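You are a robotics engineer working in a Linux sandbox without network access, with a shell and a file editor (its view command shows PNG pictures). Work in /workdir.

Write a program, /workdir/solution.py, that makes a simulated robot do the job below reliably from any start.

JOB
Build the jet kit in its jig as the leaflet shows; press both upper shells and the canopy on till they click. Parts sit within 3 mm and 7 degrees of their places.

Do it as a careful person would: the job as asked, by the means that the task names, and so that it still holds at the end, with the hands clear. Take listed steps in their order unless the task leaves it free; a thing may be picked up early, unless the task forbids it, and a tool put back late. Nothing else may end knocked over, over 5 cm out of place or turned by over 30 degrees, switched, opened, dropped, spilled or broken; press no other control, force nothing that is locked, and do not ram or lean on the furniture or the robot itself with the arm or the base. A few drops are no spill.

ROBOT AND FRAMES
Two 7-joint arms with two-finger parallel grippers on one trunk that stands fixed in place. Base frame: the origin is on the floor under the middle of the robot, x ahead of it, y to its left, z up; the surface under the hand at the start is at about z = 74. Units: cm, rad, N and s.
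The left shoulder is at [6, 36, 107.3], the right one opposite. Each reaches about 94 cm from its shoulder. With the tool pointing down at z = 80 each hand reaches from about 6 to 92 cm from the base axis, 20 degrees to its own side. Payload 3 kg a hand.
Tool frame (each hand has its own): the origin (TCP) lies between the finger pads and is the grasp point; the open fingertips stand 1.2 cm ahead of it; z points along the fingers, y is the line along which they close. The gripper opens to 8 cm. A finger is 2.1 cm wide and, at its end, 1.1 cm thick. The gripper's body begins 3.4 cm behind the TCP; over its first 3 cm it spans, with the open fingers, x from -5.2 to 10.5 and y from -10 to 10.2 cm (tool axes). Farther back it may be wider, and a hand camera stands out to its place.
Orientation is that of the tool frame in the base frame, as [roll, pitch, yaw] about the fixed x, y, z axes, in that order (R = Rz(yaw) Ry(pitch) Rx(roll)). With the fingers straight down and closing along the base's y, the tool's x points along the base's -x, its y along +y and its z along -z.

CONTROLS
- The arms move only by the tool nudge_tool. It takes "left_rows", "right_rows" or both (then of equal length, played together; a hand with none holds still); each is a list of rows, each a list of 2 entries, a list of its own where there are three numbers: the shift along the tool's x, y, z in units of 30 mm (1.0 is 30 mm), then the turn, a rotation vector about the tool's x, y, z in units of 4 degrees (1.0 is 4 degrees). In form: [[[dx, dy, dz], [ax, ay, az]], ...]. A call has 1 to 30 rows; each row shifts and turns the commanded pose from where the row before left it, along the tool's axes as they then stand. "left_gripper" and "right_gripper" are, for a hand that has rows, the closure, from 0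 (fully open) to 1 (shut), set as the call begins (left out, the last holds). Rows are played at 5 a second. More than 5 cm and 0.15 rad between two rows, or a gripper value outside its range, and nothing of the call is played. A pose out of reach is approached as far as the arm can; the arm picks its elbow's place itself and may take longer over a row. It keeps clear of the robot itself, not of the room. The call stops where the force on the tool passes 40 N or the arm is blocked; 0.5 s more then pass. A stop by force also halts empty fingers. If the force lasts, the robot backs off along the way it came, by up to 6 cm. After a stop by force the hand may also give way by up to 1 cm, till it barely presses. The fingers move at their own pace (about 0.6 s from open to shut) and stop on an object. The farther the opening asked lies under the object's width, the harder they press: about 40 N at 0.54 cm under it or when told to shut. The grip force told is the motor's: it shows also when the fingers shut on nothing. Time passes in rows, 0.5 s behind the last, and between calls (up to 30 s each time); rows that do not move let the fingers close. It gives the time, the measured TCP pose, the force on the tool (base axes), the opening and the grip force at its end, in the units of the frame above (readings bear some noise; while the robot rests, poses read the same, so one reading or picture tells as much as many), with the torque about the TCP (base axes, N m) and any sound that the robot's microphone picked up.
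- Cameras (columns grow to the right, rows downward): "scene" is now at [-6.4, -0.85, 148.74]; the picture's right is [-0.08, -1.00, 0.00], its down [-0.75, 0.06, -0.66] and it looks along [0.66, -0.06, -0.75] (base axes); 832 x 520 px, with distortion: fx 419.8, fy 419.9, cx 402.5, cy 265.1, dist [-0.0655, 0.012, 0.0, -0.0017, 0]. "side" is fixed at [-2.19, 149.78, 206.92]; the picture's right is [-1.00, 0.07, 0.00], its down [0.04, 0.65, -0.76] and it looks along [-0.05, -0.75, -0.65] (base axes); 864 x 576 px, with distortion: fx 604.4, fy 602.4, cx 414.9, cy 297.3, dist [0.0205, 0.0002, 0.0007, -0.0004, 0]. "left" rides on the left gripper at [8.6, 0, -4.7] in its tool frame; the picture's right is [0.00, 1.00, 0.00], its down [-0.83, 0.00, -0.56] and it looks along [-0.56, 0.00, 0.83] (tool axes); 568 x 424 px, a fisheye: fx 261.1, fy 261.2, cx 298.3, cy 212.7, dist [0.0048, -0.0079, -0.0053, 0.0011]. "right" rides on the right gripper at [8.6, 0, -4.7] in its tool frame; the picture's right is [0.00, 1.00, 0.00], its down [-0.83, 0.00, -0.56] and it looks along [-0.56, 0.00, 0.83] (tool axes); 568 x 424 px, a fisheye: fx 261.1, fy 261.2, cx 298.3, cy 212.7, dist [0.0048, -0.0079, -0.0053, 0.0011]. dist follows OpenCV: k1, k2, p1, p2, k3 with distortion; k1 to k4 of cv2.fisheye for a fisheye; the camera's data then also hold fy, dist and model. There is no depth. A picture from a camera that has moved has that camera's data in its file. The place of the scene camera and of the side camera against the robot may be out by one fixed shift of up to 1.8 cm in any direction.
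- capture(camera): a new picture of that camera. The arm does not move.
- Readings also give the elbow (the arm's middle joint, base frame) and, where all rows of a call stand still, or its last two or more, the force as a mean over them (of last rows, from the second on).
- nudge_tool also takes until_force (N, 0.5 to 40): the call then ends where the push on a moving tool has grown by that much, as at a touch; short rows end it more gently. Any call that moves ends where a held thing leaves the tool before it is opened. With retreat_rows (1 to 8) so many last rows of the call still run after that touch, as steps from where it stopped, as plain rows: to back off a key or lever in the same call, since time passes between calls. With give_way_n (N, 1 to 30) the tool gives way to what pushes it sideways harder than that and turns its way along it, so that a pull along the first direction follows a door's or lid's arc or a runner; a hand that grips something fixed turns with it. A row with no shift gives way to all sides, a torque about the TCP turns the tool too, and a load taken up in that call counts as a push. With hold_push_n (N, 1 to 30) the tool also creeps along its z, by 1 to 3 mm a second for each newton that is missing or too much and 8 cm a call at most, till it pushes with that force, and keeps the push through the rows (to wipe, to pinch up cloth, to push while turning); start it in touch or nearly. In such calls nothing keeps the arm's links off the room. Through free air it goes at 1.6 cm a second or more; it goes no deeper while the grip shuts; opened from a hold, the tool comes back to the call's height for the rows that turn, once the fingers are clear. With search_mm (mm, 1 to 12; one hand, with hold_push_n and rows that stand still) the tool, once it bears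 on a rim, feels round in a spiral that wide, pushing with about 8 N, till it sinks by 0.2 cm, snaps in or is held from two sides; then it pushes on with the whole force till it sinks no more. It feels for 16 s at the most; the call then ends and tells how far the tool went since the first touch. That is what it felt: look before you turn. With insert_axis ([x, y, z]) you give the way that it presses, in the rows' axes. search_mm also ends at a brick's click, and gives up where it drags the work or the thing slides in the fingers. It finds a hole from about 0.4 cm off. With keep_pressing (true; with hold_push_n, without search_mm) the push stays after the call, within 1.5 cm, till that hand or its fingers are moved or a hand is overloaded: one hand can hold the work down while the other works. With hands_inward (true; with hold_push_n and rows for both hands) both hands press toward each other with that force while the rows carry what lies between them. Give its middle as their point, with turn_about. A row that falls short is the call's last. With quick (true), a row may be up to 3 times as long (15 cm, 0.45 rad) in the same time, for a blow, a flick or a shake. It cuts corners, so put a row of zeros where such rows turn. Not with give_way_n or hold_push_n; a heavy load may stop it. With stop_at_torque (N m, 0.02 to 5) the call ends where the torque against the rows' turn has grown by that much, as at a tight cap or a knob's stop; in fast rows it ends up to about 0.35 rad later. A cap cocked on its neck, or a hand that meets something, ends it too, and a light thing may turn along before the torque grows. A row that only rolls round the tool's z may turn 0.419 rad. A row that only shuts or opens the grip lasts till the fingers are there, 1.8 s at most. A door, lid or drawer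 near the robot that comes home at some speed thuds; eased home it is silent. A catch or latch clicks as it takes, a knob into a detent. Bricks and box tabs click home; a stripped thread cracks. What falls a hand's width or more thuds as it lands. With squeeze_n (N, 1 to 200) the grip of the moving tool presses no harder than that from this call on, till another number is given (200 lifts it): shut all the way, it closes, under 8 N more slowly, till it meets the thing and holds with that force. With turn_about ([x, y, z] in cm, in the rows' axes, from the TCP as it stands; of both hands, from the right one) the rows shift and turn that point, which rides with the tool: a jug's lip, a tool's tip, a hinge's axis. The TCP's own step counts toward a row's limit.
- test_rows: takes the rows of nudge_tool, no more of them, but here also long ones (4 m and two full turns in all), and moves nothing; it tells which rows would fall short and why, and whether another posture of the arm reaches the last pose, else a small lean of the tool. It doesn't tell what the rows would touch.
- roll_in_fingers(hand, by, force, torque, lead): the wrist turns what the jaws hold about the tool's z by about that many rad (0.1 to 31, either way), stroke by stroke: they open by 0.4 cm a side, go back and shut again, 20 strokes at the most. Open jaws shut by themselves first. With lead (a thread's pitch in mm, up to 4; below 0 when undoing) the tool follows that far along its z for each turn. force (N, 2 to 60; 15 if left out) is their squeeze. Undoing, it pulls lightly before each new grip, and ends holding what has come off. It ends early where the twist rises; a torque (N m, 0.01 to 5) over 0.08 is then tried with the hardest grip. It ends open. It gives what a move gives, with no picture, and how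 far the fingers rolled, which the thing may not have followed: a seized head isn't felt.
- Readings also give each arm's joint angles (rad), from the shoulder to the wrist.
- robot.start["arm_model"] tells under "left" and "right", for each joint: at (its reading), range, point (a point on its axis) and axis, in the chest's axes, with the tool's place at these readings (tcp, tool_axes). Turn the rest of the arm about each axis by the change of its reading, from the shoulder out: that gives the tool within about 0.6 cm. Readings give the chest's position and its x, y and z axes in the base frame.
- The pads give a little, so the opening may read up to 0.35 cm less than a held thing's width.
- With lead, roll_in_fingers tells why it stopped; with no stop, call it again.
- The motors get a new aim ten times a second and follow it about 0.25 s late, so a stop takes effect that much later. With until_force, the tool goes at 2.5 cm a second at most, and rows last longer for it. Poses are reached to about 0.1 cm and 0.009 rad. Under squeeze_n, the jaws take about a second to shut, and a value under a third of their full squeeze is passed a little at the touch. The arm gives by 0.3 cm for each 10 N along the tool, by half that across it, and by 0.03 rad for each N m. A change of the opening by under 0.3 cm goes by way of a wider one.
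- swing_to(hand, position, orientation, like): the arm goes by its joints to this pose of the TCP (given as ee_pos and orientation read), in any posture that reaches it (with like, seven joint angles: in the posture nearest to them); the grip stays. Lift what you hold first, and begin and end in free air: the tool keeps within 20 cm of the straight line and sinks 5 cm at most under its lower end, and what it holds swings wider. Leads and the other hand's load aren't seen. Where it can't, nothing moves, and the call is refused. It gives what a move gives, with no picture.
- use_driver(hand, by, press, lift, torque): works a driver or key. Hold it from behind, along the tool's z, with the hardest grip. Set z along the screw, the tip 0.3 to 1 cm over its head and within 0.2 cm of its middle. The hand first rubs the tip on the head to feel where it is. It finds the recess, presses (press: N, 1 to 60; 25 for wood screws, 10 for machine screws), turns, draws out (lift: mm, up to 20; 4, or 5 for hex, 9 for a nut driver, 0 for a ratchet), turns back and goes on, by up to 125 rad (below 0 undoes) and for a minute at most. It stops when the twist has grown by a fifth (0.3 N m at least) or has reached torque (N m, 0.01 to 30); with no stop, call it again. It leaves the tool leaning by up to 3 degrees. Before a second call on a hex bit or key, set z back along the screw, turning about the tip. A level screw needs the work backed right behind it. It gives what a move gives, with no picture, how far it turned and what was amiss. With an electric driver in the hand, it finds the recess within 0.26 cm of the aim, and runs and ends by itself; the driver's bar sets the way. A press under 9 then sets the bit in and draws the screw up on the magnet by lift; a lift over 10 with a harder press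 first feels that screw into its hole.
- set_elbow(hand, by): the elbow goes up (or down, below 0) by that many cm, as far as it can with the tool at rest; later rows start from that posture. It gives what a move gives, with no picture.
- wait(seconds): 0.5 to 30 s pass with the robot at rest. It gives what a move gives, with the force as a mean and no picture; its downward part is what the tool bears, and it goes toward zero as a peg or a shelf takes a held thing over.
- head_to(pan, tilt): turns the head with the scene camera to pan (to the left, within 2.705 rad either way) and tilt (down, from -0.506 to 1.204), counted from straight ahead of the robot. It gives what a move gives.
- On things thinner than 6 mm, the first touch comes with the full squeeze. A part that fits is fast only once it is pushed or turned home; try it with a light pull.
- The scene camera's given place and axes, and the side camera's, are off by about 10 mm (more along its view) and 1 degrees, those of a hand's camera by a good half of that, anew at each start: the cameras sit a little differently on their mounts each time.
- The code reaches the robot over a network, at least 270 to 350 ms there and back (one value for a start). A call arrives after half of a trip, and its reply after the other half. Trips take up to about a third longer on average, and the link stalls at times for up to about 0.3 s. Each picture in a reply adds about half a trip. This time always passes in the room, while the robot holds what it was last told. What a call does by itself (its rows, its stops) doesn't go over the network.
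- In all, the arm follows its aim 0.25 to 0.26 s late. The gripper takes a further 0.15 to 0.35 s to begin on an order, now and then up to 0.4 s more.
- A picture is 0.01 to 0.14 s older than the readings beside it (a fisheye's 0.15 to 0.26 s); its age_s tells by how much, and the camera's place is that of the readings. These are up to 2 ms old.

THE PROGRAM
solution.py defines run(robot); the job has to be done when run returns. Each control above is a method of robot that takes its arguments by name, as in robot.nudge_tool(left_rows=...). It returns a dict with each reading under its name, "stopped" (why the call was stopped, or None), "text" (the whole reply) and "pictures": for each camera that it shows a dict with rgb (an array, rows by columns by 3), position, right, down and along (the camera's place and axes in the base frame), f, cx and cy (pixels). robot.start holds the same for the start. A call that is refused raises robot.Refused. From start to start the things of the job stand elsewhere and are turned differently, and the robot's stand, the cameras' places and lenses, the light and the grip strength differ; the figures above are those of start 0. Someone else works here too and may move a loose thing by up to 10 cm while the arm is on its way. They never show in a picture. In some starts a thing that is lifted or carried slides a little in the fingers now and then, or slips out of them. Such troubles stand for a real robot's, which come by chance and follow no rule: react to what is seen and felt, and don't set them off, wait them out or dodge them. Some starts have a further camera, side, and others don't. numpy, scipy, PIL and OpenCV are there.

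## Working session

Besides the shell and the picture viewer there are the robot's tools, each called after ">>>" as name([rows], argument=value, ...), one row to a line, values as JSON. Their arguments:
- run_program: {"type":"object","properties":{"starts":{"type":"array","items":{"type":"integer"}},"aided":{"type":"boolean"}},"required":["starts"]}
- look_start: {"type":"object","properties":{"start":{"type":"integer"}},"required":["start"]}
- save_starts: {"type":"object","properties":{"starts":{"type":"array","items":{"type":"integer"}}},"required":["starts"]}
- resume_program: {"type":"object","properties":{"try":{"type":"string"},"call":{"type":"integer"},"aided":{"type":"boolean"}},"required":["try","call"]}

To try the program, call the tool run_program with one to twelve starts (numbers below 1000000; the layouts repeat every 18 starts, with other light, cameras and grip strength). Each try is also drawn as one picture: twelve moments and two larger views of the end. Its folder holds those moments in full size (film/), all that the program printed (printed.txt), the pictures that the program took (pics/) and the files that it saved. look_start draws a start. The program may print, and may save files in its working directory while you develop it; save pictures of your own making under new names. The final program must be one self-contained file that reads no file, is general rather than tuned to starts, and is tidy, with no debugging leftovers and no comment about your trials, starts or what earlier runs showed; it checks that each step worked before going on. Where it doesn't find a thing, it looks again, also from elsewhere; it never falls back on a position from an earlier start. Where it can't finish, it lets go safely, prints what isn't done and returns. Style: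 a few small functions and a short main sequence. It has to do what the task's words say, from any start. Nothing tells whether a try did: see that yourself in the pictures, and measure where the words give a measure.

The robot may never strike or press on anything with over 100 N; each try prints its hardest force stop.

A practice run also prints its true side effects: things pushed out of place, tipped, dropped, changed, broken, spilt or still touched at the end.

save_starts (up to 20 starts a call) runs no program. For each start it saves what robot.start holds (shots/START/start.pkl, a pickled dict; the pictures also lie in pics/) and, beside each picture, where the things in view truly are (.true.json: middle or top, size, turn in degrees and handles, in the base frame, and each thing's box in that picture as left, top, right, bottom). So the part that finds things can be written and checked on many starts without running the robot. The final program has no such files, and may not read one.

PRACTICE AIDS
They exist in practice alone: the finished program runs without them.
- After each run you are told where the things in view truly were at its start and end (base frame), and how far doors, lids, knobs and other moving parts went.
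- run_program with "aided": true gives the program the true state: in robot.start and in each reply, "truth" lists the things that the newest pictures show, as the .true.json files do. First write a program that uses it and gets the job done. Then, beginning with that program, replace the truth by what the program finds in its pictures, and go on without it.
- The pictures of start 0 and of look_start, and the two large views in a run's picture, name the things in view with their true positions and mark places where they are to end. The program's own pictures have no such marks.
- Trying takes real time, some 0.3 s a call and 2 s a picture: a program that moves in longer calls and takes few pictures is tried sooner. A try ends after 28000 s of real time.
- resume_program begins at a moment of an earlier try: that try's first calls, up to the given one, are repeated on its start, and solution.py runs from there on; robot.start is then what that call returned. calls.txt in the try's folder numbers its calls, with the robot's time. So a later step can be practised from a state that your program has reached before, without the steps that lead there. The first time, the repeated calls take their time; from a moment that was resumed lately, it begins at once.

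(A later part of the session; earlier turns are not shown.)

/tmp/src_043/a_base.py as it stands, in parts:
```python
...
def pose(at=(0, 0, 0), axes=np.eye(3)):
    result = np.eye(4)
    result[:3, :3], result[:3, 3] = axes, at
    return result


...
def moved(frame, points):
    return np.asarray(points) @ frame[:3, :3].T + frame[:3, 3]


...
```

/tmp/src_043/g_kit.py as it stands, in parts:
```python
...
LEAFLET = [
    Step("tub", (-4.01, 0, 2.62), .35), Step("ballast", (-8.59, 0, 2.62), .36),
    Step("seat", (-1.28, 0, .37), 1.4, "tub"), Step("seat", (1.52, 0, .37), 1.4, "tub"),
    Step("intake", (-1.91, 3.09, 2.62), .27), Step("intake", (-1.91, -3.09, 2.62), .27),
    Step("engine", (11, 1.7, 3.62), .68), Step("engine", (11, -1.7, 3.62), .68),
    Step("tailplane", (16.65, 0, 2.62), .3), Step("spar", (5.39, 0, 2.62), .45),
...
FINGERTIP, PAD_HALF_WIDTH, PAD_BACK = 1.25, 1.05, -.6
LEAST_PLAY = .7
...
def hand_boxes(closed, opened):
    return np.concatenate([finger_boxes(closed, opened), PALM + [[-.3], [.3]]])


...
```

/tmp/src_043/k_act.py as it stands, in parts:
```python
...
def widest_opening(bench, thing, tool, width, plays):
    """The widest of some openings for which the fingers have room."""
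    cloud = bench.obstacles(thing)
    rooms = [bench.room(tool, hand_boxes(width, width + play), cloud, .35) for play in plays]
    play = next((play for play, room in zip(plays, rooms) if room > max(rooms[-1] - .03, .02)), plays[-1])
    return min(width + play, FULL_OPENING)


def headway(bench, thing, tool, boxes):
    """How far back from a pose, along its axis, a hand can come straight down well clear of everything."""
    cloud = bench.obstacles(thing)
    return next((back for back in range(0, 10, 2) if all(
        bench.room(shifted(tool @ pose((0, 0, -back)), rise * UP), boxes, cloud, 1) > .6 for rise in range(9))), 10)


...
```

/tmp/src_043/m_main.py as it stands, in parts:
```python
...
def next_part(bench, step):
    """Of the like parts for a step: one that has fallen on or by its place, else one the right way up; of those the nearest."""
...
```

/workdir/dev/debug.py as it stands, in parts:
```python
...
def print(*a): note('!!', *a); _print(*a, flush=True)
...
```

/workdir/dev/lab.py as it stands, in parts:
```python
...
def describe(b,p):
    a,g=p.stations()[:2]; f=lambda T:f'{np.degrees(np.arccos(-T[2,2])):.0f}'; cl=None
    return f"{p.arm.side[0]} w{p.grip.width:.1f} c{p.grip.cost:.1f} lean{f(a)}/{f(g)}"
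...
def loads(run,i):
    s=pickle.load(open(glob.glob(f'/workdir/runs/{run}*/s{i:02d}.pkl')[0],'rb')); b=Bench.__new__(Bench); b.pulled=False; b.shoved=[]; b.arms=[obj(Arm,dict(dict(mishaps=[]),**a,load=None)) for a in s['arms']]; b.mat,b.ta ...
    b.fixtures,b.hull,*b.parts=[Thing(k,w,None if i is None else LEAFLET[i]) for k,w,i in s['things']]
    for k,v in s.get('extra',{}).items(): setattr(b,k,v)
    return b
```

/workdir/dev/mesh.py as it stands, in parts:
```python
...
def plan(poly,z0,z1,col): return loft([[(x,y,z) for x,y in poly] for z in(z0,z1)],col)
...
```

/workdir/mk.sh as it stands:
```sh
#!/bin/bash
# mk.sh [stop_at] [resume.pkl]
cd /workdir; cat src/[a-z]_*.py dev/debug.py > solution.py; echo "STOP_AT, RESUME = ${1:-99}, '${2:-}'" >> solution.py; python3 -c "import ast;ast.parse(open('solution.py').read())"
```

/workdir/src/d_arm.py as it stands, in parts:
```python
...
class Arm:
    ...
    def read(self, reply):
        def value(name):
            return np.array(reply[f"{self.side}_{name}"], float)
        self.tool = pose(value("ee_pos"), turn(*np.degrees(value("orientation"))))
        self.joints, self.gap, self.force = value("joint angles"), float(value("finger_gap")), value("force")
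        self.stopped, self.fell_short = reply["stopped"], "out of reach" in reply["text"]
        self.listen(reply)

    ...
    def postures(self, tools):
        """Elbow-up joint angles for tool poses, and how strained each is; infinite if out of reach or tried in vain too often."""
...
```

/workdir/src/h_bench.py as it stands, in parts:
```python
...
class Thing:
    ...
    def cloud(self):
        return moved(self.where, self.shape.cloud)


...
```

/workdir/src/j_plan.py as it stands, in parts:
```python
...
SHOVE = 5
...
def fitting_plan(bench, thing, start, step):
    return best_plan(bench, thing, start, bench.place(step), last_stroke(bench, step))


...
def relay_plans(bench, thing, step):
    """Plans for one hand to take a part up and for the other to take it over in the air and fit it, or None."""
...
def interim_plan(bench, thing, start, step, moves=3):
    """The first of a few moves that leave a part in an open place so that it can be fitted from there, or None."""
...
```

```bash
cd /workdir && ./lg 043_start167 | sed -n '/--- 12 /,/--- 14 /p' | cut -c1-170 | head -70; ./lg 043_start170 | sed -n '/--- 1 /,/--- 2 /p' | cut -c1-170
```

```text
537 --- 12 fin
545 plan right w0.4 tcp[1.  0.  3.8] lean0/0 c0.5 from[41.3 -8.1  0. ]
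556 gap fin -0.15 (-0.2 -0.5 0.2) [-0.01 0.03 -0.01|0.1 0.0 -0.3]
557 held fin 0.67 0.44 0.40 [-0.01 -0.07 0.00|-0.5 -0.0 0.1]
559 held fin 1.00 0.46 0.47 [-0.01 0.00 0.00|0.2 0.0 -0.3]
561 track fin 62 q0.57 q0.57 [-0.00 -0.01 -0.02|0.0 0.3 0.0]
567 touch fin [0.04 0.09 0.79|-0.0 -0.3 -0.4] (0.2 -0.8 0.7)
568 settle [0.06 0.13 0.77|0.1 -0.3 -0.4] (-0.4 -0.1 4.4)
569 touch fin [0.06 0.10 0.79|-0.0 -0.3 -0.4] (-0.9 -0.4 1.7)
570 rub [0.03 0.04 0.04|0.2 -0.2 -0.5] (0.7 -0.3 3.4)
571 touch fin [0.03 0.04 0.05|0.0 -0.3 -0.4] (-0.2 0.5 1.7)
580 sits fin q0.42 q0.42 [-0.06 0.05 0.07|0.2 -0.8 -0.5]
580 => OK fin  cpu136 real863
580 --- 13 fin
586 plan right w0.4 tcp[1.  0.  3.8] lean0/0 c0.7 from[ 41.3 -13.    0. ]
596 gap fin -0.12 (-1.3 -0.2 0.1) [-0.01 -0.00 -0.07|-0.5 -0.1 0.0]
597 held fin 0.69 0.43 0.23 [-0.01 -0.06 0.00|-0.5 -0.1 -0.2]
599 held fin 1.00 0.51 0.40 [0.01 -0.05 -0.01|-0.3 -0.0 -0.4]
601 track fin 67 q0.46 q0.49 [0.06 -0.01 0.36|-0.6 -0.2 -0.2]
607 touch fin [-0.07 -0.01 0.60|0.2 -0.1 0.1] (0.5 -1.0 0.6)
608 settle [-0.07 -0.00 0.59|0.2 -0.1 0.1] (-0.4 -0.8 3.6)
609 touch fin [-0.07 -0.00 0.60|0.2 -0.1 0.1] (0.1 -0.6 0.1)
610 rub [0.10 0.07 0.57|0.4 0.0 -0.0] (-0.3 0.3 3.5)
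611 touch fin [0.10 0.08 0.59|0.3 0.0 0.1] (0.2 1.1 2.9)
612 settle [0.10 0.08 0.58|0.2 -0.1 0.1] (-0.6 -0.1 3.8)
613 touch fin [0.12 0.08 0.59|0.3 0.0 0.1] (0.1 -0.2 2.7)
614 rub [-0.02 -0.01 0.59|0.2 -0.1 -0.0] (0.6 -0.4 2.8)
615 touch fin [-0.02 -0.01 0.60|0.2 -0.1 0.1] (-0.1 -0.3 0.6)
616 settle [-0.02 0.01 0.59|0.3 -0.1 0.1] (-0.6 -0.7 5.0)
617 touch fin [-0.02 0.02 0.60|0.3 -0.1 0.1] (0.3 -0.2 0.8)
618 rub [-0.02 -0.00 0.59|0.0 -0.2 -0.0] (0.0 -2.0 6.0)
619 touch fin [-0.03 -0.02 0.60|-0.1 -0.2 -0.0] (-0.4 -1.8 1.6)
620 settle [-0.02 -0.05 0.59|0.0 -0.2 -0.0] (-0.3 -1.1 3.3)
621 touch fin [-0.03 -0.06 0.62|0.2 -0.2 -0.0] (0.0 -0.3 -0.2)
622 rub [-0.04 -0.01 0.61|0.2 -0.1 -0.1] (0.7 -0.1 2.3)
623 touch fin [-0.02 -0.03 0.61|0.1 0.1 -0.1] (0.5 0.6 1.8)
624 settle [0.01 -0.04 0.58|0.1 -0.1 -0.1] (-0.9 0.1 4.1)
625 touch fin [0.00 -0.03 0.59|0.1 0.1 -0.1] (-0.3 1.3 1.8)
627 track fin 67 q0.44 q0.46 [-0.00 -0.05 -0.40|0.6 1.0 4.0]
633 touch fin [0.04 0.03 0.61|0.2 -0.2 -0.2] (0.3 -1.2 0.2)
634 settle [0.03 0.05 0.60|0.2 -0.2 -0.2] (0.0 -0.2 2.3)
635 touch fin [0.03 0.05 0.61|0.2 -0.2 -0.2] (-0.4 -0.4 0.9)
636 rub [-0.04 0.01 0.59|-0.0 -0.1 -0.2] (-1.1 -2.4 5.5)
637 touch fin [-0.05 0.01 0.60|-0.1 0.1 -0.2] (0.7 -0.7 1.4)
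638 settle [-0.05 0.02 0.59|-0.1 0.1 -0.2] (-0.9 -0.9 4.2)
639 touch fin [-0.05 0.01 0.60|-0.1 0.1 -0.2] (-0.4 -0.2 0.9)
640 rub [-0.06 0.02 0.59|0.1 0.1 -0.2] (0.5 -0.7 3.8)
641 touch fin [-0.05 0.00 0.60|-0.1 0.1 -0.2] (-1.4 -0.1 1.0)
642 settle [-0.05 0.00 0.59|0.1 0.1 -0.2] (0.2 -0.6 4.3)
643 touch fin [-0.05 -0.01 0.61|-0.1 0.2 -0.2] (0.0 -0.2 0.4)
644 rub [-0.04 -0.04 0.58|-0.2 0.1 -0.2] (-1.2 -1.1 4.5)
645 touch fin [-0.00 -0.03 0.61|-0.1 0.2 -0.2] (-0.2 -0.3 0.9)
646 settle [0.00 -0.02 0.59|-0.1 0.1 -0.2] (0.2 -0.8 4.5)
647 touch fin [-0.00 -0.03 0.61|-0.1 0.2 -0.2] (-0.9 0.6 0.8)
648 rub [0.05 0.05 0.58|0.1 0.1 -0.2] (0.6 -0.4 2.1)
649 touch fin [0.05 -0.01 0.59|-0.1 0.1 -0.2] (0.5 0.4 0.4)
650 settle [0.06 0.05 0.57|0.0 0.1 -0.2] (-1.0 -0.4 5.0)
651 touch fin [0.06 0.06 0.58|0.0 0.1 -0.2] (-0.7 0.9 1.8)
652 !! Trying again, as the fin does not go in.
674 review nozzle q0.31 0.07
686 plan right w0.4 tcp[1.13 0.   3.99] lean12/12 c1.0 from[ 41.3 -13.    0. ]
696 gap fin -0.15 (-1.2 0.1 0.9) [-0.01 -0.01 0.00|0.1 -0.2 -0.2]
697 held fin 0.97 0.51 0.64 [-0.01 0.07 -0.00|1.1 -0.0 -0.1]
700 track fin 99 q0.60 q0.61 [0.01 -0.10 0.01|-1.5 -0.4 -1.5]
704 touch fin [-0.06 0.00 0.05|-0.1 -0.1 0.0] (-0.2 -0.2 -0.3)
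713 sits fin q0.45 q0.45 [-0.03 0.08 0.04|1.5 -0.5 1.9]
713 => OK fin  cpu143 real1073
713 --- 14 canopy
85 --- 1 ballast
91 plan left w1.7 tcp[-0.    0.    2.05] lean0/0 c1.8 from[ 3.8 -6.7 -0. ]
104 gap ballast -0.06 (-0.6 0.7 -0.2) [-0.04 0.06 0.06|0.0 0.2 0.4]
105 held ballast 1.00 0.43 0.24 [0.09 0.00 0.03|0.0 -0.4 -0.0]
108 track ballast 31 q0.31 q0.57 [-0.37 0.02 0.26|0.3 -1.4 -0.3]
113 touch ballast [-0.00 -0.00 0.77|-0.0 0.2 0.3] (-0.3 1.0 1.1)
114 settle [-0.02 0.03 0.76|0.1 0.1 0.3] (-1.3 0.6 5.4)
115 touch ballast [-0.02 -0.01 0.77|0.2 0.0 0.3] (0.1 -0.5 0.2)
116 rub [-0.04 -0.03 0.78|-0.2 0.0 0.3] (-1.1 0.4 4.1)
117 touch ballast [-0.04 -0.02 0.79|-0.1 0.0 0.3] (0.8 -0.2 1.0)
118 settle [0.06 -0.04 0.78|-0.0 0.0 0.3] (-1.4 0.1 3.4)
119 touch ballast [0.06 -0.04 0.79|-0.1 0.0 0.3] (-0.2 -0.4 0.8)
120 rub [0.07 -0.00 0.78|0.1 -0.1 0.3] (0.8 -1.2 3.5)
121 touch ballast [-0.05 0.00 0.77|-0.1 0.0 0.3] (0.3 -0.6 1.2)
122 settle [-0.13 0.03 0.77|-0.1 0.0 0.3] (-0.4 0.3 2.5)
123 touch ballast [-0.18 0.03 0.73|-0.1 0.0 0.3] (0.7 0.5 0.1)
124 rub [-0.28 0.09 0.28|-0.0 0.2 0.4] (-0.7 7.0 1.3)
125 touch ballast [-0.28 0.09 0.28|-0.0 0.3 0.4] (-0.5 3.3 1.1)
126 settle [-0.28 -0.01 0.28|0.2 0.2 0.4] (0.3 0.0 4.0)
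127 touch ballast [-0.28 -0.01 0.29|-0.0 0.2 0.4] (-1.0 0.5 0.6)
128 rub [-0.24 -0.06 0.29|0.1 0.4 0.4] (-1.7 4.4 4.8)
129 touch ballast [-0.23 -0.02 0.29|-0.0 0.3 0.4] (-1.1 3.4 0.7)
130 settle [-0.24 -0.06 0.28|0.1 0.2 0.3] (0.2 0.9 3.3)
131 touch ballast [-0.23 -0.08 0.28|-0.0 0.2 0.4] (0.0 0.5 0.9)
133 track ballast 31 q0.28 q0.60 [0.83 -0.02 0.38|-0.2 0.5 0.3]
136 touch ballast [0.05 0.01 0.73|-0.1 0.0 0.2] (0.1 -0.9 2.9)
137 settle [0.02 0.02 0.74|-0.1 0.0 0.2] (0.3 1.7 4.0)
138 touch ballast [0.03 0.00 0.83|-0.1 0.0 0.2] (-0.6 -0.8 3.6)
139 rub [-0.20 0.06 0.84|0.2 -0.1 0.2] (0.5 0.4 3.7)
140 touch ballast [-0.26 0.06 0.29|0.1 -0.1 0.2] (-0.3 0.7 2.5)
141 settle [-0.25 0.02 0.22|0.1 -0.1 0.2] (0.2 1.3 3.5)
142 touch ballast [-0.20 0.02 0.31|0.1 -0.1 0.2] (-0.5 1.2 3.8)
143 rub [0.41 -0.10 0.63|0.2 -0.4 -0.0] (-0.4 -4.6 4.0)
144 touch ballast [0.42 -0.11 0.64|0.2 -0.4 -0.0] (1.3 -0.3 1.6)
145 settle [0.43 -0.08 0.64|0.2 -0.4 -0.0] (-0.6 -0.2 3.4)
146 touch ballast [0.43 -0.07 0.65|0.2 -0.4 -0.0] (0.1 0.2 2.0)
147 rub [0.25 0.09 0.65|0.4 -0.6 -0.0] (1.7 -3.5 1.5)
148 touch ballast [0.25 0.07 0.65|0.5 -0.8 -0.1] (-0.4 -3.5 -0.7)
149 settle [0.25 0.06 0.64|0.6 -0.7 -0.0] (0.1 -0.3 4.9)
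150 touch ballast [0.26 0.06 0.65|0.4 -0.7 0.0] (-0.5 -0.5 0.8)
151 rub [0.23 -0.05 0.62|0.1 -0.5 -0.2] (-2.5 -4.7 5.1)
152 touch ballast [0.24 0.00 0.65|-0.1 -0.5 -0.2] (-1.0 -3.6 1.2)
153 settle [0.25 0.03 0.65|0.1 -0.5 -0.1] (-0.9 -0.4 3.8)
154 touch ballast [0.24 -0.00 0.65|0.1 -0.5 -0.1] (-0.1 -0.1 1.3)
155 !! Trying again, as the ballast does not go in.
178 review spar q0.57 0.25
178 review canopy q0.46 0.22
178 review nose cone q0.49 0.18
178 review intake q0.50 0.16
178 review intake q0.43 0.23
178 review seat q0.33 0.23
178 review ballast q0.33 0.52
196 plan left w1.7 tcp[0.19 0.   2.26] lean12/12 c2.3 from[ 3.9 -7.2  0. ]
206 gap ballast -0.08 (-0.1 -0.2 0.3) [-0.02 -0.02 -0.01|0.1 -0.4 -0.0]
207 held ballast 0.96 0.47 0.92 [-0.09 0.00 0.01|0.0 -0.4 0.0]
211 track ballast 33 q0.61 q0.68 [0.00 -0.00 -0.04|0.2 -0.6 0.4]
217 touch ballast [-0.04 0.12 0.25|0.0 -0.4 0.3] (-0.1 -0.5 0.0)
218 settle [-0.04 0.10 -0.02|0.0 -0.4 0.3] (0.1 -0.6 4.4)
219 touch ballast [-0.05 0.12 0.00|0.0 -0.4 0.3] (-0.8 0.6 1.7)
227 sits ballast q0.36 q0.34 [-0.02 0.06 0.06|1.7 -1.6 0.4]
227 => OK ballast  cpu74 real480
227 --- 2 seat
```

```bash
cd /workdir && ls -t dev | head -40; cat > /tmp/t6.py <<'E'
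exec(open('/workdir/dev/lab.py').read())
runs={}
for r in sorted(glob.glob('/workdir/runs/0[34]*_start*')):
    if os.path.exists(r+'/s19.pkl') and os.path.exists(r+'/s00.pkl') and not os.path.basename(r).startswith(('039','042','036','038')): runs[int(r.split('start')[1])%18]=os.path.basename(r)
print(runs)
E
python3 /tmp/t6.py; grep -h -E " (via|relay|shove) " runs/04[03]*/notes.txt | cut -c1-120 | wc -l; for r in runs/04[03]*; do echo $r $(grep -E " (via|relay|shove|dragged) " $r/notes.txt | awk '{print $2":"$3}' | tr '\n' ' '); done
```

```text
finexp.py
flips.py
drops.py
lab.py
debug.py
v.py
mkx.sh
x_reach.py
ed.py
t_ik.py
x0.py
shell.pkl
c_011_start0.pkl
mv.py
m_shell.py
parts.pkl
m_parts.py
mesh.py
c_008_start12.pkl
hull.pkl
m_hull.py
geo.py
c_007_start12.pkl
c_006_start10.pkl
c_006_start15.pkl
cal.py
{1: '040_start145', 5: '043_start167', 10: '043_start172', 11: '043_start173', 14: '035_start104', 13: '043_start175', 2: '040_start146', 4: '040_start148', 9: '035_start99', 16: '040_start142', 17: '040_start143', 0: '040_start144', 3: '040_start147', 7: '043_start169', 8: '043_start170'}
38
runs/040_start141 shove:front shove:front
runs/040_start142 relay:intake via:nozzle via:nozzle
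runs/040_start143 dragged:[-0.01 via:nozzle via:nozzle dragged:[9.34
runs/040_start144 shove:canopy via:nozzle via:nozzle
runs/040_start145 dragged:[0.15 via:nozzle via:nozzle dragged:[9.24
runs/040_start146 shove:canopy shove:canopy shove:canopy via:nozzle via:nozzle
runs/040_start147 via:intake via:intake via:nozzle via:nozzle
runs/040_start148 via:nozzle via:nozzle
runs/043_start167 via:nozzle via:nozzle
runs/043_start168 via:seat via:intake
runs/043_start169 shove:ballast via:nozzle via:nozzle
runs/043_start170 via:nozzle via:nozzle
runs/043_start171
runs/043_start172 via:nozzle via:nozzle
runs/043_start173 via:nozzle via:nozzle
runs/043_start175 via:nozzle via:nozzle
```

```bash
cd /workdir && cat > /tmp/t7.py <<'E'
exec(open('/workdir/dev/lab.py').read())
runs={1: '040_start145', 5: '043_start167', 10: '043_start172', 11: '043_start173', 14: '035_start104', 13: '043_start175', 2: '040_start146', 4: '040_start148', 9: '035_start99', 16: '040_start142', 17: '040_start143', 0: '040_start144', 3: '040_start147', 7: '043_start169', 8: '043_start170',6:'043_start168',15:'040_start141',12:'037_start12'}
def approach(b,t,plan):
    arm=plan.arm; tool=plan.start@plan.grip.tool; width=plan.grip.width
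    opening = widest_opening(b, t, tool, width, (2, 1.5, 1.1, LEAST_PLAY))
    depth = FINGERTIP - moved(inv(tool), t.cloud[norm(t.cloud - tool[:3, 3], axis=1) < 4])[:, 2].min() + .5
    further = headway(b, t, tool @ pose((0, 0, -depth - 1.5)), hand_boxes(opening, opening))
    J,s=arm.postures([tool@pose((0,0,-depth-1.5-further))])
    return ('' if np.isfinite(s[0]) else f'!!approach{depth+1.5+further:.1f} j{J[0,3]:.2f}')+(f' f{further}' if further else '')
for L,r in sorted(runs.items())[int(sys.argv[1])::2]:
    out=[]; t0=time.time()
    for i,step in enumerate(LEAFLET):
        try: b=loads(r,i)
        except Exception: continue
        for a in b.arms: a.mishaps=[]
        t=next_part(b,step)
        if t.where is None: out.append(f'{i}:unknown'); continue
        if p:=fitting_plan(b,t,t.where,step):
            a=approach(b,t,p)
            if a or p.cost>5: out.append(f'{i}:{describe(b,p)} C{p.cost:.1f}{a}')
        elif p:=interim_plan(b,t,t.where,step): out.append(f'{i}:via C{p.cost:.1f}'+approach(b,t,p))
        elif relay_plans(b,t,step): out.append(f'{i}:relay')
        else: out.append(f'{i}:SHOVE {t.kind}')
    print(L,r,f'{time.time()-t0:.0f}s',' | '.join(out),flush=True)
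E
ls runs | grep -E "start(12|30|48|66|84|102|120|138|156)$"; for i in 0 1; do OMP_NUM_THREADS=1 timeout 560 python3 /tmp/t7.py $i > /tmp/t7_$i.txt 2>&1 & done; wait; cat /tmp/t7_?.txt
```

```text
007_start12
008_start12
038_start12
042_start156
0 040_start144 82s 14:SHOVE canopy | 15:via C5.5 | 16:via C5.6
2 040_start146 73s 15:via C5.5 | 16:via C5.7
4 040_start148 54s 15:via C5.5 | 16:via C5.5
6 043_start168 17s 3:via C9.8 | 5:via C12.2
8 043_start170 45s 15:via C5.4 | 16:via C5.5
10 043_start172 94s 15:via C5.5 | 16:via C5.7
12 037_start12 0s 
14 035_start104 59s 4:SHOVE intake | 15:via C5.4 | 16:via C5.6
16 040_start142 46s 15:via C5.4 | 16:via C5.5
1 040_start145 67s 8:via C6.4 | 15:via C5.4 | 16:via C5.5
3 040_start147 72s 15:via C5.5 | 16:via C5.5
5 043_start167 95s 15:via C5.2 | 16:via C5.5
7 043_start169 98s 1:SHOVE ballast | 15:via C5.5 | 16:via C5.8
9 035_start99 49s 4:via C5.4 | 5:l w4.5 c2.7 lean48/42 C5.3 | 8:via C6.6 | 15:via C5.5 | 16:via C5.6
11 043_start173 65s 15:via C5.5 | 16:via C5.6
13 043_start175 91s 15:via C5.5 | 16:via C5.6
15 040_start141 10s 5:l w4.5 c2.9 lean30/60 C6.0 | 10:SHOVE front shell
```

```bash
cd /workdir && rm -rf /tmp/src_044 && cp -r src /tmp/src_044 && ./final.sh && ./mk.sh
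```

```text
lines 2486 longest 138 note 0
```

>>> run_program(starts=[174,176,177,178,179,183,186,189])

```text
start 174: the program ran to its end; ended at 1776 s after 912 calls; force stops 0; side effects: none; picture: runs/044_start174/film.png
truly, at the start (base frame, cm): nose ballast middle [40.3, -2.9, 75.7], turned -108.0 degrees; cockpit tub middle [38.1, 4.3, 76.0], turned 42.0 degrees; ejection seat middle [44.8, 32.2, 76.5], turned -175.0 degrees; ejection seat middle [39.1, -32.8, 76.5], turned 156.0 degrees; air intake middle [70.8, 24.9, 76.1], turned -76.0 degrees; jet engine middle [44.5, -6.2, 76.0], turned -180.0 degrees; exhaust nozzle middle [43.0, -24.1, 76.1], turned 18.0 degrees; port kit wing middle [62.8, -26.0, 76.7], turned -90.0 degrees; tail fin middle [42.5, -36.9, 77.9], turned -90.0 degrees; air intake middle [70.4, 12.7, 76.1], turned 174.0 degrees; jet engine middle [44.5, -16.0, 76.0], turned -180.0 degrees; exhaust nozzle middle [43.0, -29.9, 76.1], turned 18.0 degrees; starboard kit wing middle [61.7, -36.0, 76.7], turned -90.0 degrees; tail fin middle [47.3, -36.9, 77.9], turned -90.0 degrees; spar carrier middle [55.0, 23.4, 76.2], turned 65.0 degrees; tailplane middle [68.4, 39.7, 75.9], turned 116.0 degrees
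truly, at the end (base frame, cm): nose ballast middle [55.6, 13.7, 78.3], turned -90.0 degrees; cockpit tub middle [55.6, 9.1, 78.6], turned -90.0 degrees; ejection seat middle [55.6, 10.3, 79.5], turned -90.0 degrees; ejection seat middle [55.6, 7.6, 79.5], turned -90.0 degrees; air intake middle [52.5, 7.4, 78.7], turned -90.0 degrees; jet engine middle [57.2, -5.9, 78.6], turned 1.0 degrees; exhaust nozzle middle [57.4, -15.2, 78.7], turned 0.0 degrees; port kit wing middle [45.6, -1.4, 78.4], turned -90.0 degrees; tail fin middle [53.1, -11.2, 83.3], turned -90.0 degrees; air intake middle [58.7, 7.5, 78.7], turned -90.0 degrees; jet engine middle [53.9, -5.9, 78.6], turned 4.0 degrees; exhaust nozzle middle [54.0, -15.2, 78.7], turned 2.0 degrees; starboard kit wing middle [65.6, -1.4, 78.4], turned -90.0 degrees; tail fin middle [58.3, -11.1, 83.3], turned -90.0 degrees; spar carrier middle [55.6, -0.3, 78.8], turned 90.0 degrees; tailplane middle [55.7, -13.0, 78.5], turned -90.0 degrees
The jet is built.

start 176: the program ran to its end; ended at 2186 s after 1055 calls; force stops 0; side effects: none; picture: runs/044_start176/film.png
truly, at the start (base frame, cm): nose ballast middle [62.8, 4.5, 75.7], turned -76.0 degrees; cockpit tub middle [63.0, 17.2, 76.0], turned 47.0 degrees; ejection seat middle [56.2, -2.5, 75.5], turned 32.0 degrees; ejection seat middle [72.5, -25.0, 76.5], turned 2.0 degrees; air intake middle [70.1, 31.8, 76.1], turned 179.0 degrees; jet engine middle [64.5, -1.2, 76.0], turned 180.0 degrees; exhaust nozzle middle [63.0, -19.1, 76.1], turned 18.0 degrees; port kit wing middle [82.8, -21.0, 76.7], turned -90.0 degrees; tail fin middle [62.5, -32.0, 77.9], turned -90.0 degrees; air intake middle [89.6, 14.7, 76.1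], turned 134.0 degrees; jet engine middle [64.5, -11.0, 76.0], turned 180.0 degrees; exhaust nozzle middle [63.0, -24.9, 76.1], turned 18.0 degrees; starboard kit wing middle [81.7, -31.0, 76.7], turned -90.0 degrees; tail fin middle [67.3, -32.0, 77.9], turned -90.0 degrees; spar carrier middle [81.1, 26.7, 76.2], turned 81.0 degrees; tailplane middle [82.8, 52.1, 75.0], turned -17.0 degrees
truly, at the end (base frame, cm): nose ballast middle [75.4, 18.9, 78.3], turned -90.0 degrees; cockpit tub middle [75.4, 14.3, 78.6], turned -90.0 degrees; ejection seat middle [75.3, 15.6, 79.5], turned -90.0 degrees; ejection seat middle [75.3, 12.8, 79.5], turned -90.0 degrees; air intake middle [72.3, 12.6, 78.7], turned -90.0 degrees; jet engine middle [77.2, -0.7, 78.6], turned 180.0 degrees; exhaust nozzle middle [77.1, -10.0, 78.7], turned 0.0 degrees; port kit wing middle [65.3, 3.7, 78.4], turned -89.0 degrees; tail fin middle [72.8, -6.0, 83.3], turned -89.0 degrees; air intake middle [78.5, 12.7, 78.7], turned -90.0 degrees; jet engine middle [73.6, -0.7, 78.6], turned 0.0 degrees; exhaust nozzle middle [73.7, -10.0, 78.7], turned 0.0 degrees; starboard kit wing middle [85.4, 3.9, 78.4], turned -90.0 degrees; tail fin middle [78.0, -5.9, 83.3], turned -89.0 degrees; spar carrier middle [75.4, 4.9, 78.8], turned 90.0 degrees; tailplane middle [75.4, -7.8, 78.5], turned -90.0 degrees
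The jet is built.

start 177: the program ran to its end; ended at 2978 s after 1387 calls; force stops 0; side effects: none; picture: runs/044_start177/film.png
truly, at the start (base frame, cm): nose ballast middle [50.7, 20.2, 75.7], turned 155.0 degrees; cockpit tub middle [39.1, 15.9, 76.0], turned -61.0 degrees; ejection seat middle [32.1, -21.8, 75.5], turned 102.0 degrees; ejection seat middle [45.7, 26.7, 76.5], turned 118.0 degrees; air intake middle [63.6, 20.5, 76.1], turned 101.0 degrees; jet engine middle [39.5, -6.2, 76.0], turned 180.0 degrees; exhaust nozzle middle [38.0, -24.1, 76.1], turned 18.0 degrees; port kit wing middle [57.8, -26.0, 76.7], turned -90.0 degrees; tail fin middle [37.5, -37.0, 77.9], turned -90.0 degrees; air intake middle [60.0, 44.4, 74.7], turned -40.0 degrees; jet engine middle [39.5, -16.0, 76.0], turned 180.0 degrees; exhaust nozzle middle [38.0, -29.9, 76.1], turned 18.0 degrees; starboard kit wing middle [56.7, -36.0, 76.7], turned -90.0 degrees; tail fin middle [42.3, -37.0, 77.9], turned -90.0 degrees; spar carrier middle [57.7, 27.0, 76.2], turned -90.0 degrees; tailplane middle [47.8, 41.3, 75.9], turned 24.0 degrees
truly, at the end (base frame, cm): nose ballast middle [50.7, 13.6, 78.3], turned -90.0 degrees; cockpit tub middle [50.7, 9.0, 78.6], turned -90.0 degrees; ejection seat middle [50.6, 7.5, 79.5], turned -89.0 degrees; ejection seat middle [50.6, 10.3, 79.5], turned -90.0 degrees; air intake middle [53.8, 7.4, 78.7], turned -90.0 degrees; jet engine middle [52.3, -6.0, 78.6], turned 0.0 degrees; exhaust nozzle middle [52.4, -15.3, 78.7], turned 0.0 degrees; port kit wing middle [40.7, -1.4, 78.4], turned -90.0 degrees; tail fin middle [48.1, -11.2, 83.3], turned -90.0 degrees; air intake middle [47.6, 7.4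, 78.7], turned -90.0 degrees; jet engine middle [49.1, -5.9, 78.6], turned 179.0 degrees; exhaust nozzle middle [49.0, -15.2, 78.7], turned 0.0 degrees; starboard kit wing middle [60.7, -1.5, 78.4], turned -91.0 degrees; tail fin middle [53.3, -11.2, 83.3], turned -90.0 degrees; spar carrier middle [50.7, -0.3, 78.8], turned -90.0 degrees; tailplane middle [50.7, -13.1, 78.5], turned -90.0 degrees
Trying again, as the intake does not go in.
Trying again, as the intake has shifted in the fingers.
The jet is built.

start 178: the program ran to its end; ended at 2133 s after 1027 calls; force stops 0; side effects: none; picture: runs/044_start178/film.png
truly, at the start (base frame, cm): nose ballast middle [74.0, 17.2, 75.7], turned -47.0 degrees; cockpit tub middle [47.5, -7.4, 75.7], turned 78.0 degrees; ejection seat middle [62.6, -22.2, 76.5], turned 142.0 degrees; ejection seat middle [45.6, -16.9, 75.5], turned 1.0 degrees; air intake middle [52.6, 36.3, 76.1], turned -11.0 degrees; jet engine middle [54.5, -1.2, 76.0], turned -180.0 degrees; exhaust nozzle middle [53.0, -19.1, 76.1], turned 18.0 degrees; port kit wing middle [72.8, -21.0, 76.7], turned -90.0 degrees; tail fin middle [52.5, -31.9, 77.9], turned -90.0 degrees; air intake middle [77.7, 31.5, 76.1], turned 70.0 degrees; jet engine middle [54.5, -11.0, 76.0], turned -180.0 degrees; exhaust nozzle middle [53.0, -24.9, 76.1], turned 18.0 degrees; starboard kit wing middle [71.7, -31.0, 76.7], turned -90.0 degrees; tail fin middle [57.3, -31.9, 77.9], turned -90.0 degrees; spar carrier middle [66.6, 33.1, 76.2], turned 92.0 degrees; tailplane middle [75.2, 48.1, 75.7], turned 59.0 degrees
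truly, at the end (base frame, cm): nose ballast middle [65.5, 18.7, 78.3], turned -89.0 degrees; cockpit tub middle [65.5, 14.1, 78.6], turned -90.0 degrees; ejection seat middle [65.5, 15.3, 79.5], turned -90.0 degrees; ejection seat middle [65.5, 12.5, 79.5], turned -90.0 degrees; air intake middle [62.4, 12.4, 78.7], turned -91.0 degrees; jet engine middle [67.3, -0.9, 78.6], turned 3.0 degrees; exhaust nozzle middle [67.2, -10.2, 78.7], turned -180.0 degrees; port kit wing middle [55.5, 3.7, 78.4], turned -90.0 degrees; tail fin middle [62.9, -6.2, 83.3], turned -90.0 degrees; air intake middle [68.6, 12.4, 78.7], turned -90.0 degrees; jet engine middle [64.0, -0.9, 78.6], turned 179.0 degrees; exhaust nozzle middle [63.9, -10.2, 78.7], turned 1.0 degrees; starboard kit wing middle [75.6, 3.4, 78.4], turned -91.0 degrees; tail fin middle [68.1, -6.2, 83.3], turned -90.0 degrees; spar carrier middle [65.5, 4.7, 78.8], turned 89.0 degrees; tailplane middle [65.5, -8.0, 78.5], turned -90.0 degrees
Trying again, as the fingers did not close on the ballast.
Trying again, as the right hand did not get through.
The jet is built.

start 179: the program ran to its end; ended at 2484 s after 1216 calls; force stops 0; side effects: none; picture: runs/044_start179/film.png
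truly, at the start (base frame, cm): nose ballast middle [60.5, 39.2, 74.7], turned 132.0 degrees; cockpit tub middle [61.4, -3.0, 76.0], turned -62.0 degrees; ejection seat middle [92.1, 17.0, 76.5], turned 133.0 degrees; ejection seat middle [55.5, -15.4, 75.5], turned -51.0 degrees; air intake middle [67.8, 21.1, 76.1], turned 133.0 degrees; jet engine middle [64.5, -11.2, 76.0], turned -180.0 degrees; exhaust nozzle middle [63.0, -29.1, 76.1], turned 18.0 degrees; port kit wing middle [82.8, -31.0, 76.7], turned -90.0 degrees; tail fin middle [62.5, -41.9, 77.9], turned -90.0 degrees; air intake middle [88.3, 5.3, 76.1], turned 30.0 degrees; jet engine middle [64.5, -21.0, 76.0], turned -180.0 degrees; exhaust nozzle middle [63.0, -34.9, 76.1], turned 18.0 degrees; starboard kit wing middle [81.7, -41.0, 76.7], turned -90.0 degrees; tail fin middle [67.3, -41.9, 77.9], turned -90.0 degrees; spar carrier middle [75.3, 22.9, 76.2], turned -2.0 degrees; tailplane middle [82.2, 41.7, 75.0], turned -34.0 degrees
truly, at the end (base frame, cm): nose ballast middle [75.2, 8.6, 78.3], turned 90.0 degrees; cockpit tub middle [75.2, 4.0, 78.6], turned -90.0 degrees; ejection seat middle [75.1, 2.5, 79.5], turned -90.0 degrees; ejection seat middle [75.1, 5.3, 79.5], turned -90.0 degrees; air intake middle [72.1, 2.4, 78.7], turned -90.0 degrees; jet engine middle [76.7, -11.0, 78.6], turned 0.0 degrees; exhaust nozzle middle [76.8, -20.3, 78.7], turned 0.0 degrees; port kit wing middle [65.0, -6.3, 78.4], turned -91.0 degrees; tail fin middle [72.5, -16.2, 83.3], turned -90.0 degrees; air intake middle [78.3, 2.3, 78.7], turned -90.0 degrees; jet engine middle [73.5, -10.9, 78.6], turned 5.0 degrees; exhaust nozzle middle [73.4, -20.3, 78.7], turned 0.0 degrees; starboard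 kit wing middle [85.2, -6.7, 78.4], turned -91.0 degrees; tail fin middle [77.7, -16.2, 83.3], turned -90.0 degrees; spar carrier middle [75.1, -5.4, 78.8], turned -91.0 degrees; tailplane middle [75.1, -18.1, 78.5], turned -90.0 degrees
Trying again, as the fin does not go in.
Letting go here: the right hand cannot get to its place.
Trying again, as the left hand did not get through.
The jet is built.

start 183: the program ran to its end; ended at 2965 s after 1318 calls; force stops 0; side effects: none; picture: runs/044_start183/film.png
truly, at the start (base frame, cm): nose ballast middle [38.8, 12.8, 75.7], turned 0.0 degrees; cockpit tub middle [34.0, 7.0, 76.0], turned -1.0 degrees; ejection seat middle [64.2, 6.9, 76.5], turned 120.0 degrees; ejection seat middle [33.6, -28.6, 76.5], turned -10.0 degrees; air intake middle [58.1, 46.4, 75.1], turned 155.0 degrees; jet engine middle [39.5, -6.2, 76.0], turned -180.0 degrees; exhaust nozzle middle [38.0, -24.1, 76.1], turned 18.0 degrees; port kit wing middle [57.8, -26.0, 76.7], turned -90.0 degrees; tail fin middle [37.5, -36.9, 77.9], turned -90.0 degrees; air intake middle [31.1, 14.4, 74.7], turned 65.0 degrees; jet engine middle [39.5, -16.0, 76.0], turned -180.0 degrees; exhaust nozzle middle [38.0, -29.9, 76.1], turned 18.0 degrees; starboard kit wing middle [56.7, -36.0, 76.7], turned -90.0 degrees; tail fin middle [42.3, -36.9, 77.9], turned -90.0 degrees; spar carrier middle [55.6, 27.6, 76.2], turned 112.0 degrees; tailplane middle [56.7, 37.1, 75.9], turned -90.0 degrees
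truly, at the end (base frame, cm): nose ballast middle [50.5, 13.7, 78.3], turned -90.0 degrees; cockpit tub middle [50.6, 9.1, 78.6], turned -90.0 degrees; ejection seat middle [50.5, 10.4, 79.5], turned -90.0 degrees; ejection seat middle [50.5, 7.5, 79.5], turned -89.0 degrees; air intake middle [53.6, 7.4, 78.7], turned -90.0 degrees; jet engine middle [52.4, -5.9, 78.6], turned 180.0 degrees; exhaust nozzle middle [52.3, -15.2, 78.7], turned 180.0 degrees; port kit wing middle [40.6, -1.3, 78.4], turned -90.0 degrees; tail fin middle [48.0, -11.1, 83.3], turned -90.0 degrees; air intake middle [47.5, 7.4, 78.7], turned -90.0 degrees; jet engine middle [48.8, -5.9, 78.6], turned 3.0 degrees; exhaust nozzle middle [48.9, -15.2, 78.7], turned 0.0 degrees; starboard kit wing middle [60.6, -1.5, 78.4], turned -91.0 degrees; tail fin middle [53.1, -11.1, 83.3], turned -90.0 degrees; spar carrier middle [50.6, -0.3, 78.8], turned 89.0 degrees; tailplane middle [50.6, -13.0, 78.5], turned -90.0 degrees
Trying again, as the fingers met something on their way round the intake.
Trying again, as the left hand did not get through.
Trying again, as the front shell did not come up.
Trying again, as the left hand did not get through.
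The jet is built.

start 186: the program ran to its end; ended at 2224 s after 1111 calls; force stops 0; side effects: none; picture: runs/044_start186/film.png
truly, at the start (base frame, cm): nose ballast middle [48.6, 4.5, 75.7], turned 144.0 degrees; cockpit tub middle [53.0, 10.8, 76.0], turned 6.0 degrees; ejection seat middle [46.1, -17.0, 75.5], turned -64.0 degrees; ejection seat middle [46.1, 31.5, 74.7], turned -163.0 degrees; air intake middle [72.1, 26.0, 76.1], turned -75.0 degrees; jet engine middle [54.5, -1.2, 76.0], turned -180.0 degrees; exhaust nozzle middle [53.0, -19.1, 76.1], turned 18.0 degrees; port kit wing middle [72.8, -21.0, 76.7], turned -90.0 degrees; tail fin middle [52.5, -31.9, 77.9], turned -90.0 degrees; air intake middle [81.7, 49.9, 74.7], turned -32.0 degrees; jet engine middle [54.5, -11.0, 76.0], turned -180.0 degrees; exhaust nozzle middle [53.0, -24.9, 76.1], turned 18.0 degrees; starboard kit wing middle [71.7, -31.0, 76.7], turned -90.0 degrees; tail fin middle [57.3, -31.9, 77.9], turned -90.0 degrees; spar carrier middle [80.2, 33.1, 76.2], turned -85.0 degrees; tailplane middle [69.3, 50.9, 75.1], turned -165.0 degrees
truly, at the end (base frame, cm): nose ballast middle [65.5, 18.7, 78.3], turned 90.0 degrees; cockpit tub middle [65.6, 14.1, 78.6], turned -90.0 degrees; ejection seat middle [65.6, 15.4, 79.5], turned -90.0 degrees; ejection seat middle [65.6, 12.6, 79.5], turned -90.0 degrees; air intake middle [68.7, 12.5, 78.7], turned -90.0 degrees; jet engine middle [67.3, -0.9, 78.6], turned 4.0 degrees; exhaust nozzle middle [67.3, -10.2, 78.7], turned 1.0 degrees; port kit wing middle [55.6, 3.6, 78.4], turned -90.0 degrees; tail fin middle [63.0, -6.2, 83.3], turned -90.0 degrees; air intake middle [62.5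, 12.4, 78.7], turned -90.0 degrees; jet engine middle [64.0, -0.9, 78.6], turned 180.0 degrees; exhaust nozzle middle [63.9, -10.2, 78.7], turned 0.0 degrees; starboard kit wing middle [75.6, 3.5, 78.4], turned -91.0 degrees; tail fin middle [68.2, -6.1, 83.3], turned -90.0 degrees; spar carrier middle [65.6, 4.7, 78.8], turned -90.0 degrees; tailplane middle [65.6, -8.0, 78.5], turned -90.0 degrees
Trying again, as the left hand cannot get to its place.
Trying again, as the fingers met something on their way round the rear shell.
The jet is built.

start 189: the program ran to its end; ended at 2170 s after 1035 calls; force stops 0; side effects: none; picture: runs/044_start189/film.png
truly, at the start (base frame, cm): nose ballast middle [69.0, 22.9, 75.7], turned -145.0 degrees; cockpit tub middle [65.8, 2.1, 76.0], turned -170.0 degrees; ejection seat middle [78.9, 17.2, 76.5], turned 28.0 degrees; ejection seat middle [63.2, -2.5, 76.5], turned -141.0 degrees; air intake middle [73.5, 40.0, 74.7], turned -10.0 degrees; jet engine middle [64.5, -11.2, 76.0], turned -180.0 degrees; exhaust nozzle middle [63.0, -29.1, 76.1], turned 18.0 degrees; port kit wing middle [82.8, -31.0, 76.7], turned -90.0 degrees; tail fin middle [62.5, -41.9, 77.9], turned -90.0 degrees; air intake middle [83.0, 12.7, 76.1], turned 77.0 degrees; jet engine middle [64.5, -21.0, 76.0], turned -180.0 degrees; exhaust nozzle middle [63.0, -34.9, 76.1], turned 18.0 degrees; starboard kit wing middle [81.7, -41.0, 76.7], turned -90.0 degrees; tail fin middle [67.3, -41.9, 77.9], turned -90.0 degrees; spar carrier middle [82.7, 22.0, 76.2], turned -90.0 degrees; tailplane middle [89.1, 39.1, 75.4], turned 39.0 degrees
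truly, at the end (base frame, cm): nose ballast middle [75.1, 8.6, 78.3], turned 90.0 degrees; cockpit tub middle [75.2, 4.0, 78.6], turned -90.0 degrees; ejection seat middle [75.1, 5.3, 79.5], turned -90.0 degrees; ejection seat middle [75.1, 2.5, 79.5], turned -90.0 degrees; air intake middle [72.1, 2.3, 78.7], turned -90.0 degrees; jet engine middle [76.9, -10.9, 78.6], turned 1.0 degrees; exhaust nozzle middle [77.0, -20.3, 78.7], turned 180.0 degrees; port kit wing middle [65.1, -6.4, 78.4], turned -90.0 degrees; tail fin middle [72.6, -16.2, 83.3], turned -90.0 degrees; air intake middle [78.3, 2.4, 78.7], turned -90.0 degrees; jet engine middle [73.5, -10.9, 78.6], turned 0.0 degrees; exhaust nozzle middle [73.6, -20.3, 78.7], turned -180.0 degrees; starboard kit wing middle [85.3, -6.6, 78.4], turned -91.0 degrees; tail fin middle [77.8, -16.2, 83.3], turned -90.0 degrees; spar carrier middle [75.2, -5.4, 78.8], turned -91.0 degrees; tailplane middle [75.3, -18.1, 78.5], turned -90.0 degrees
The jet is built.
```

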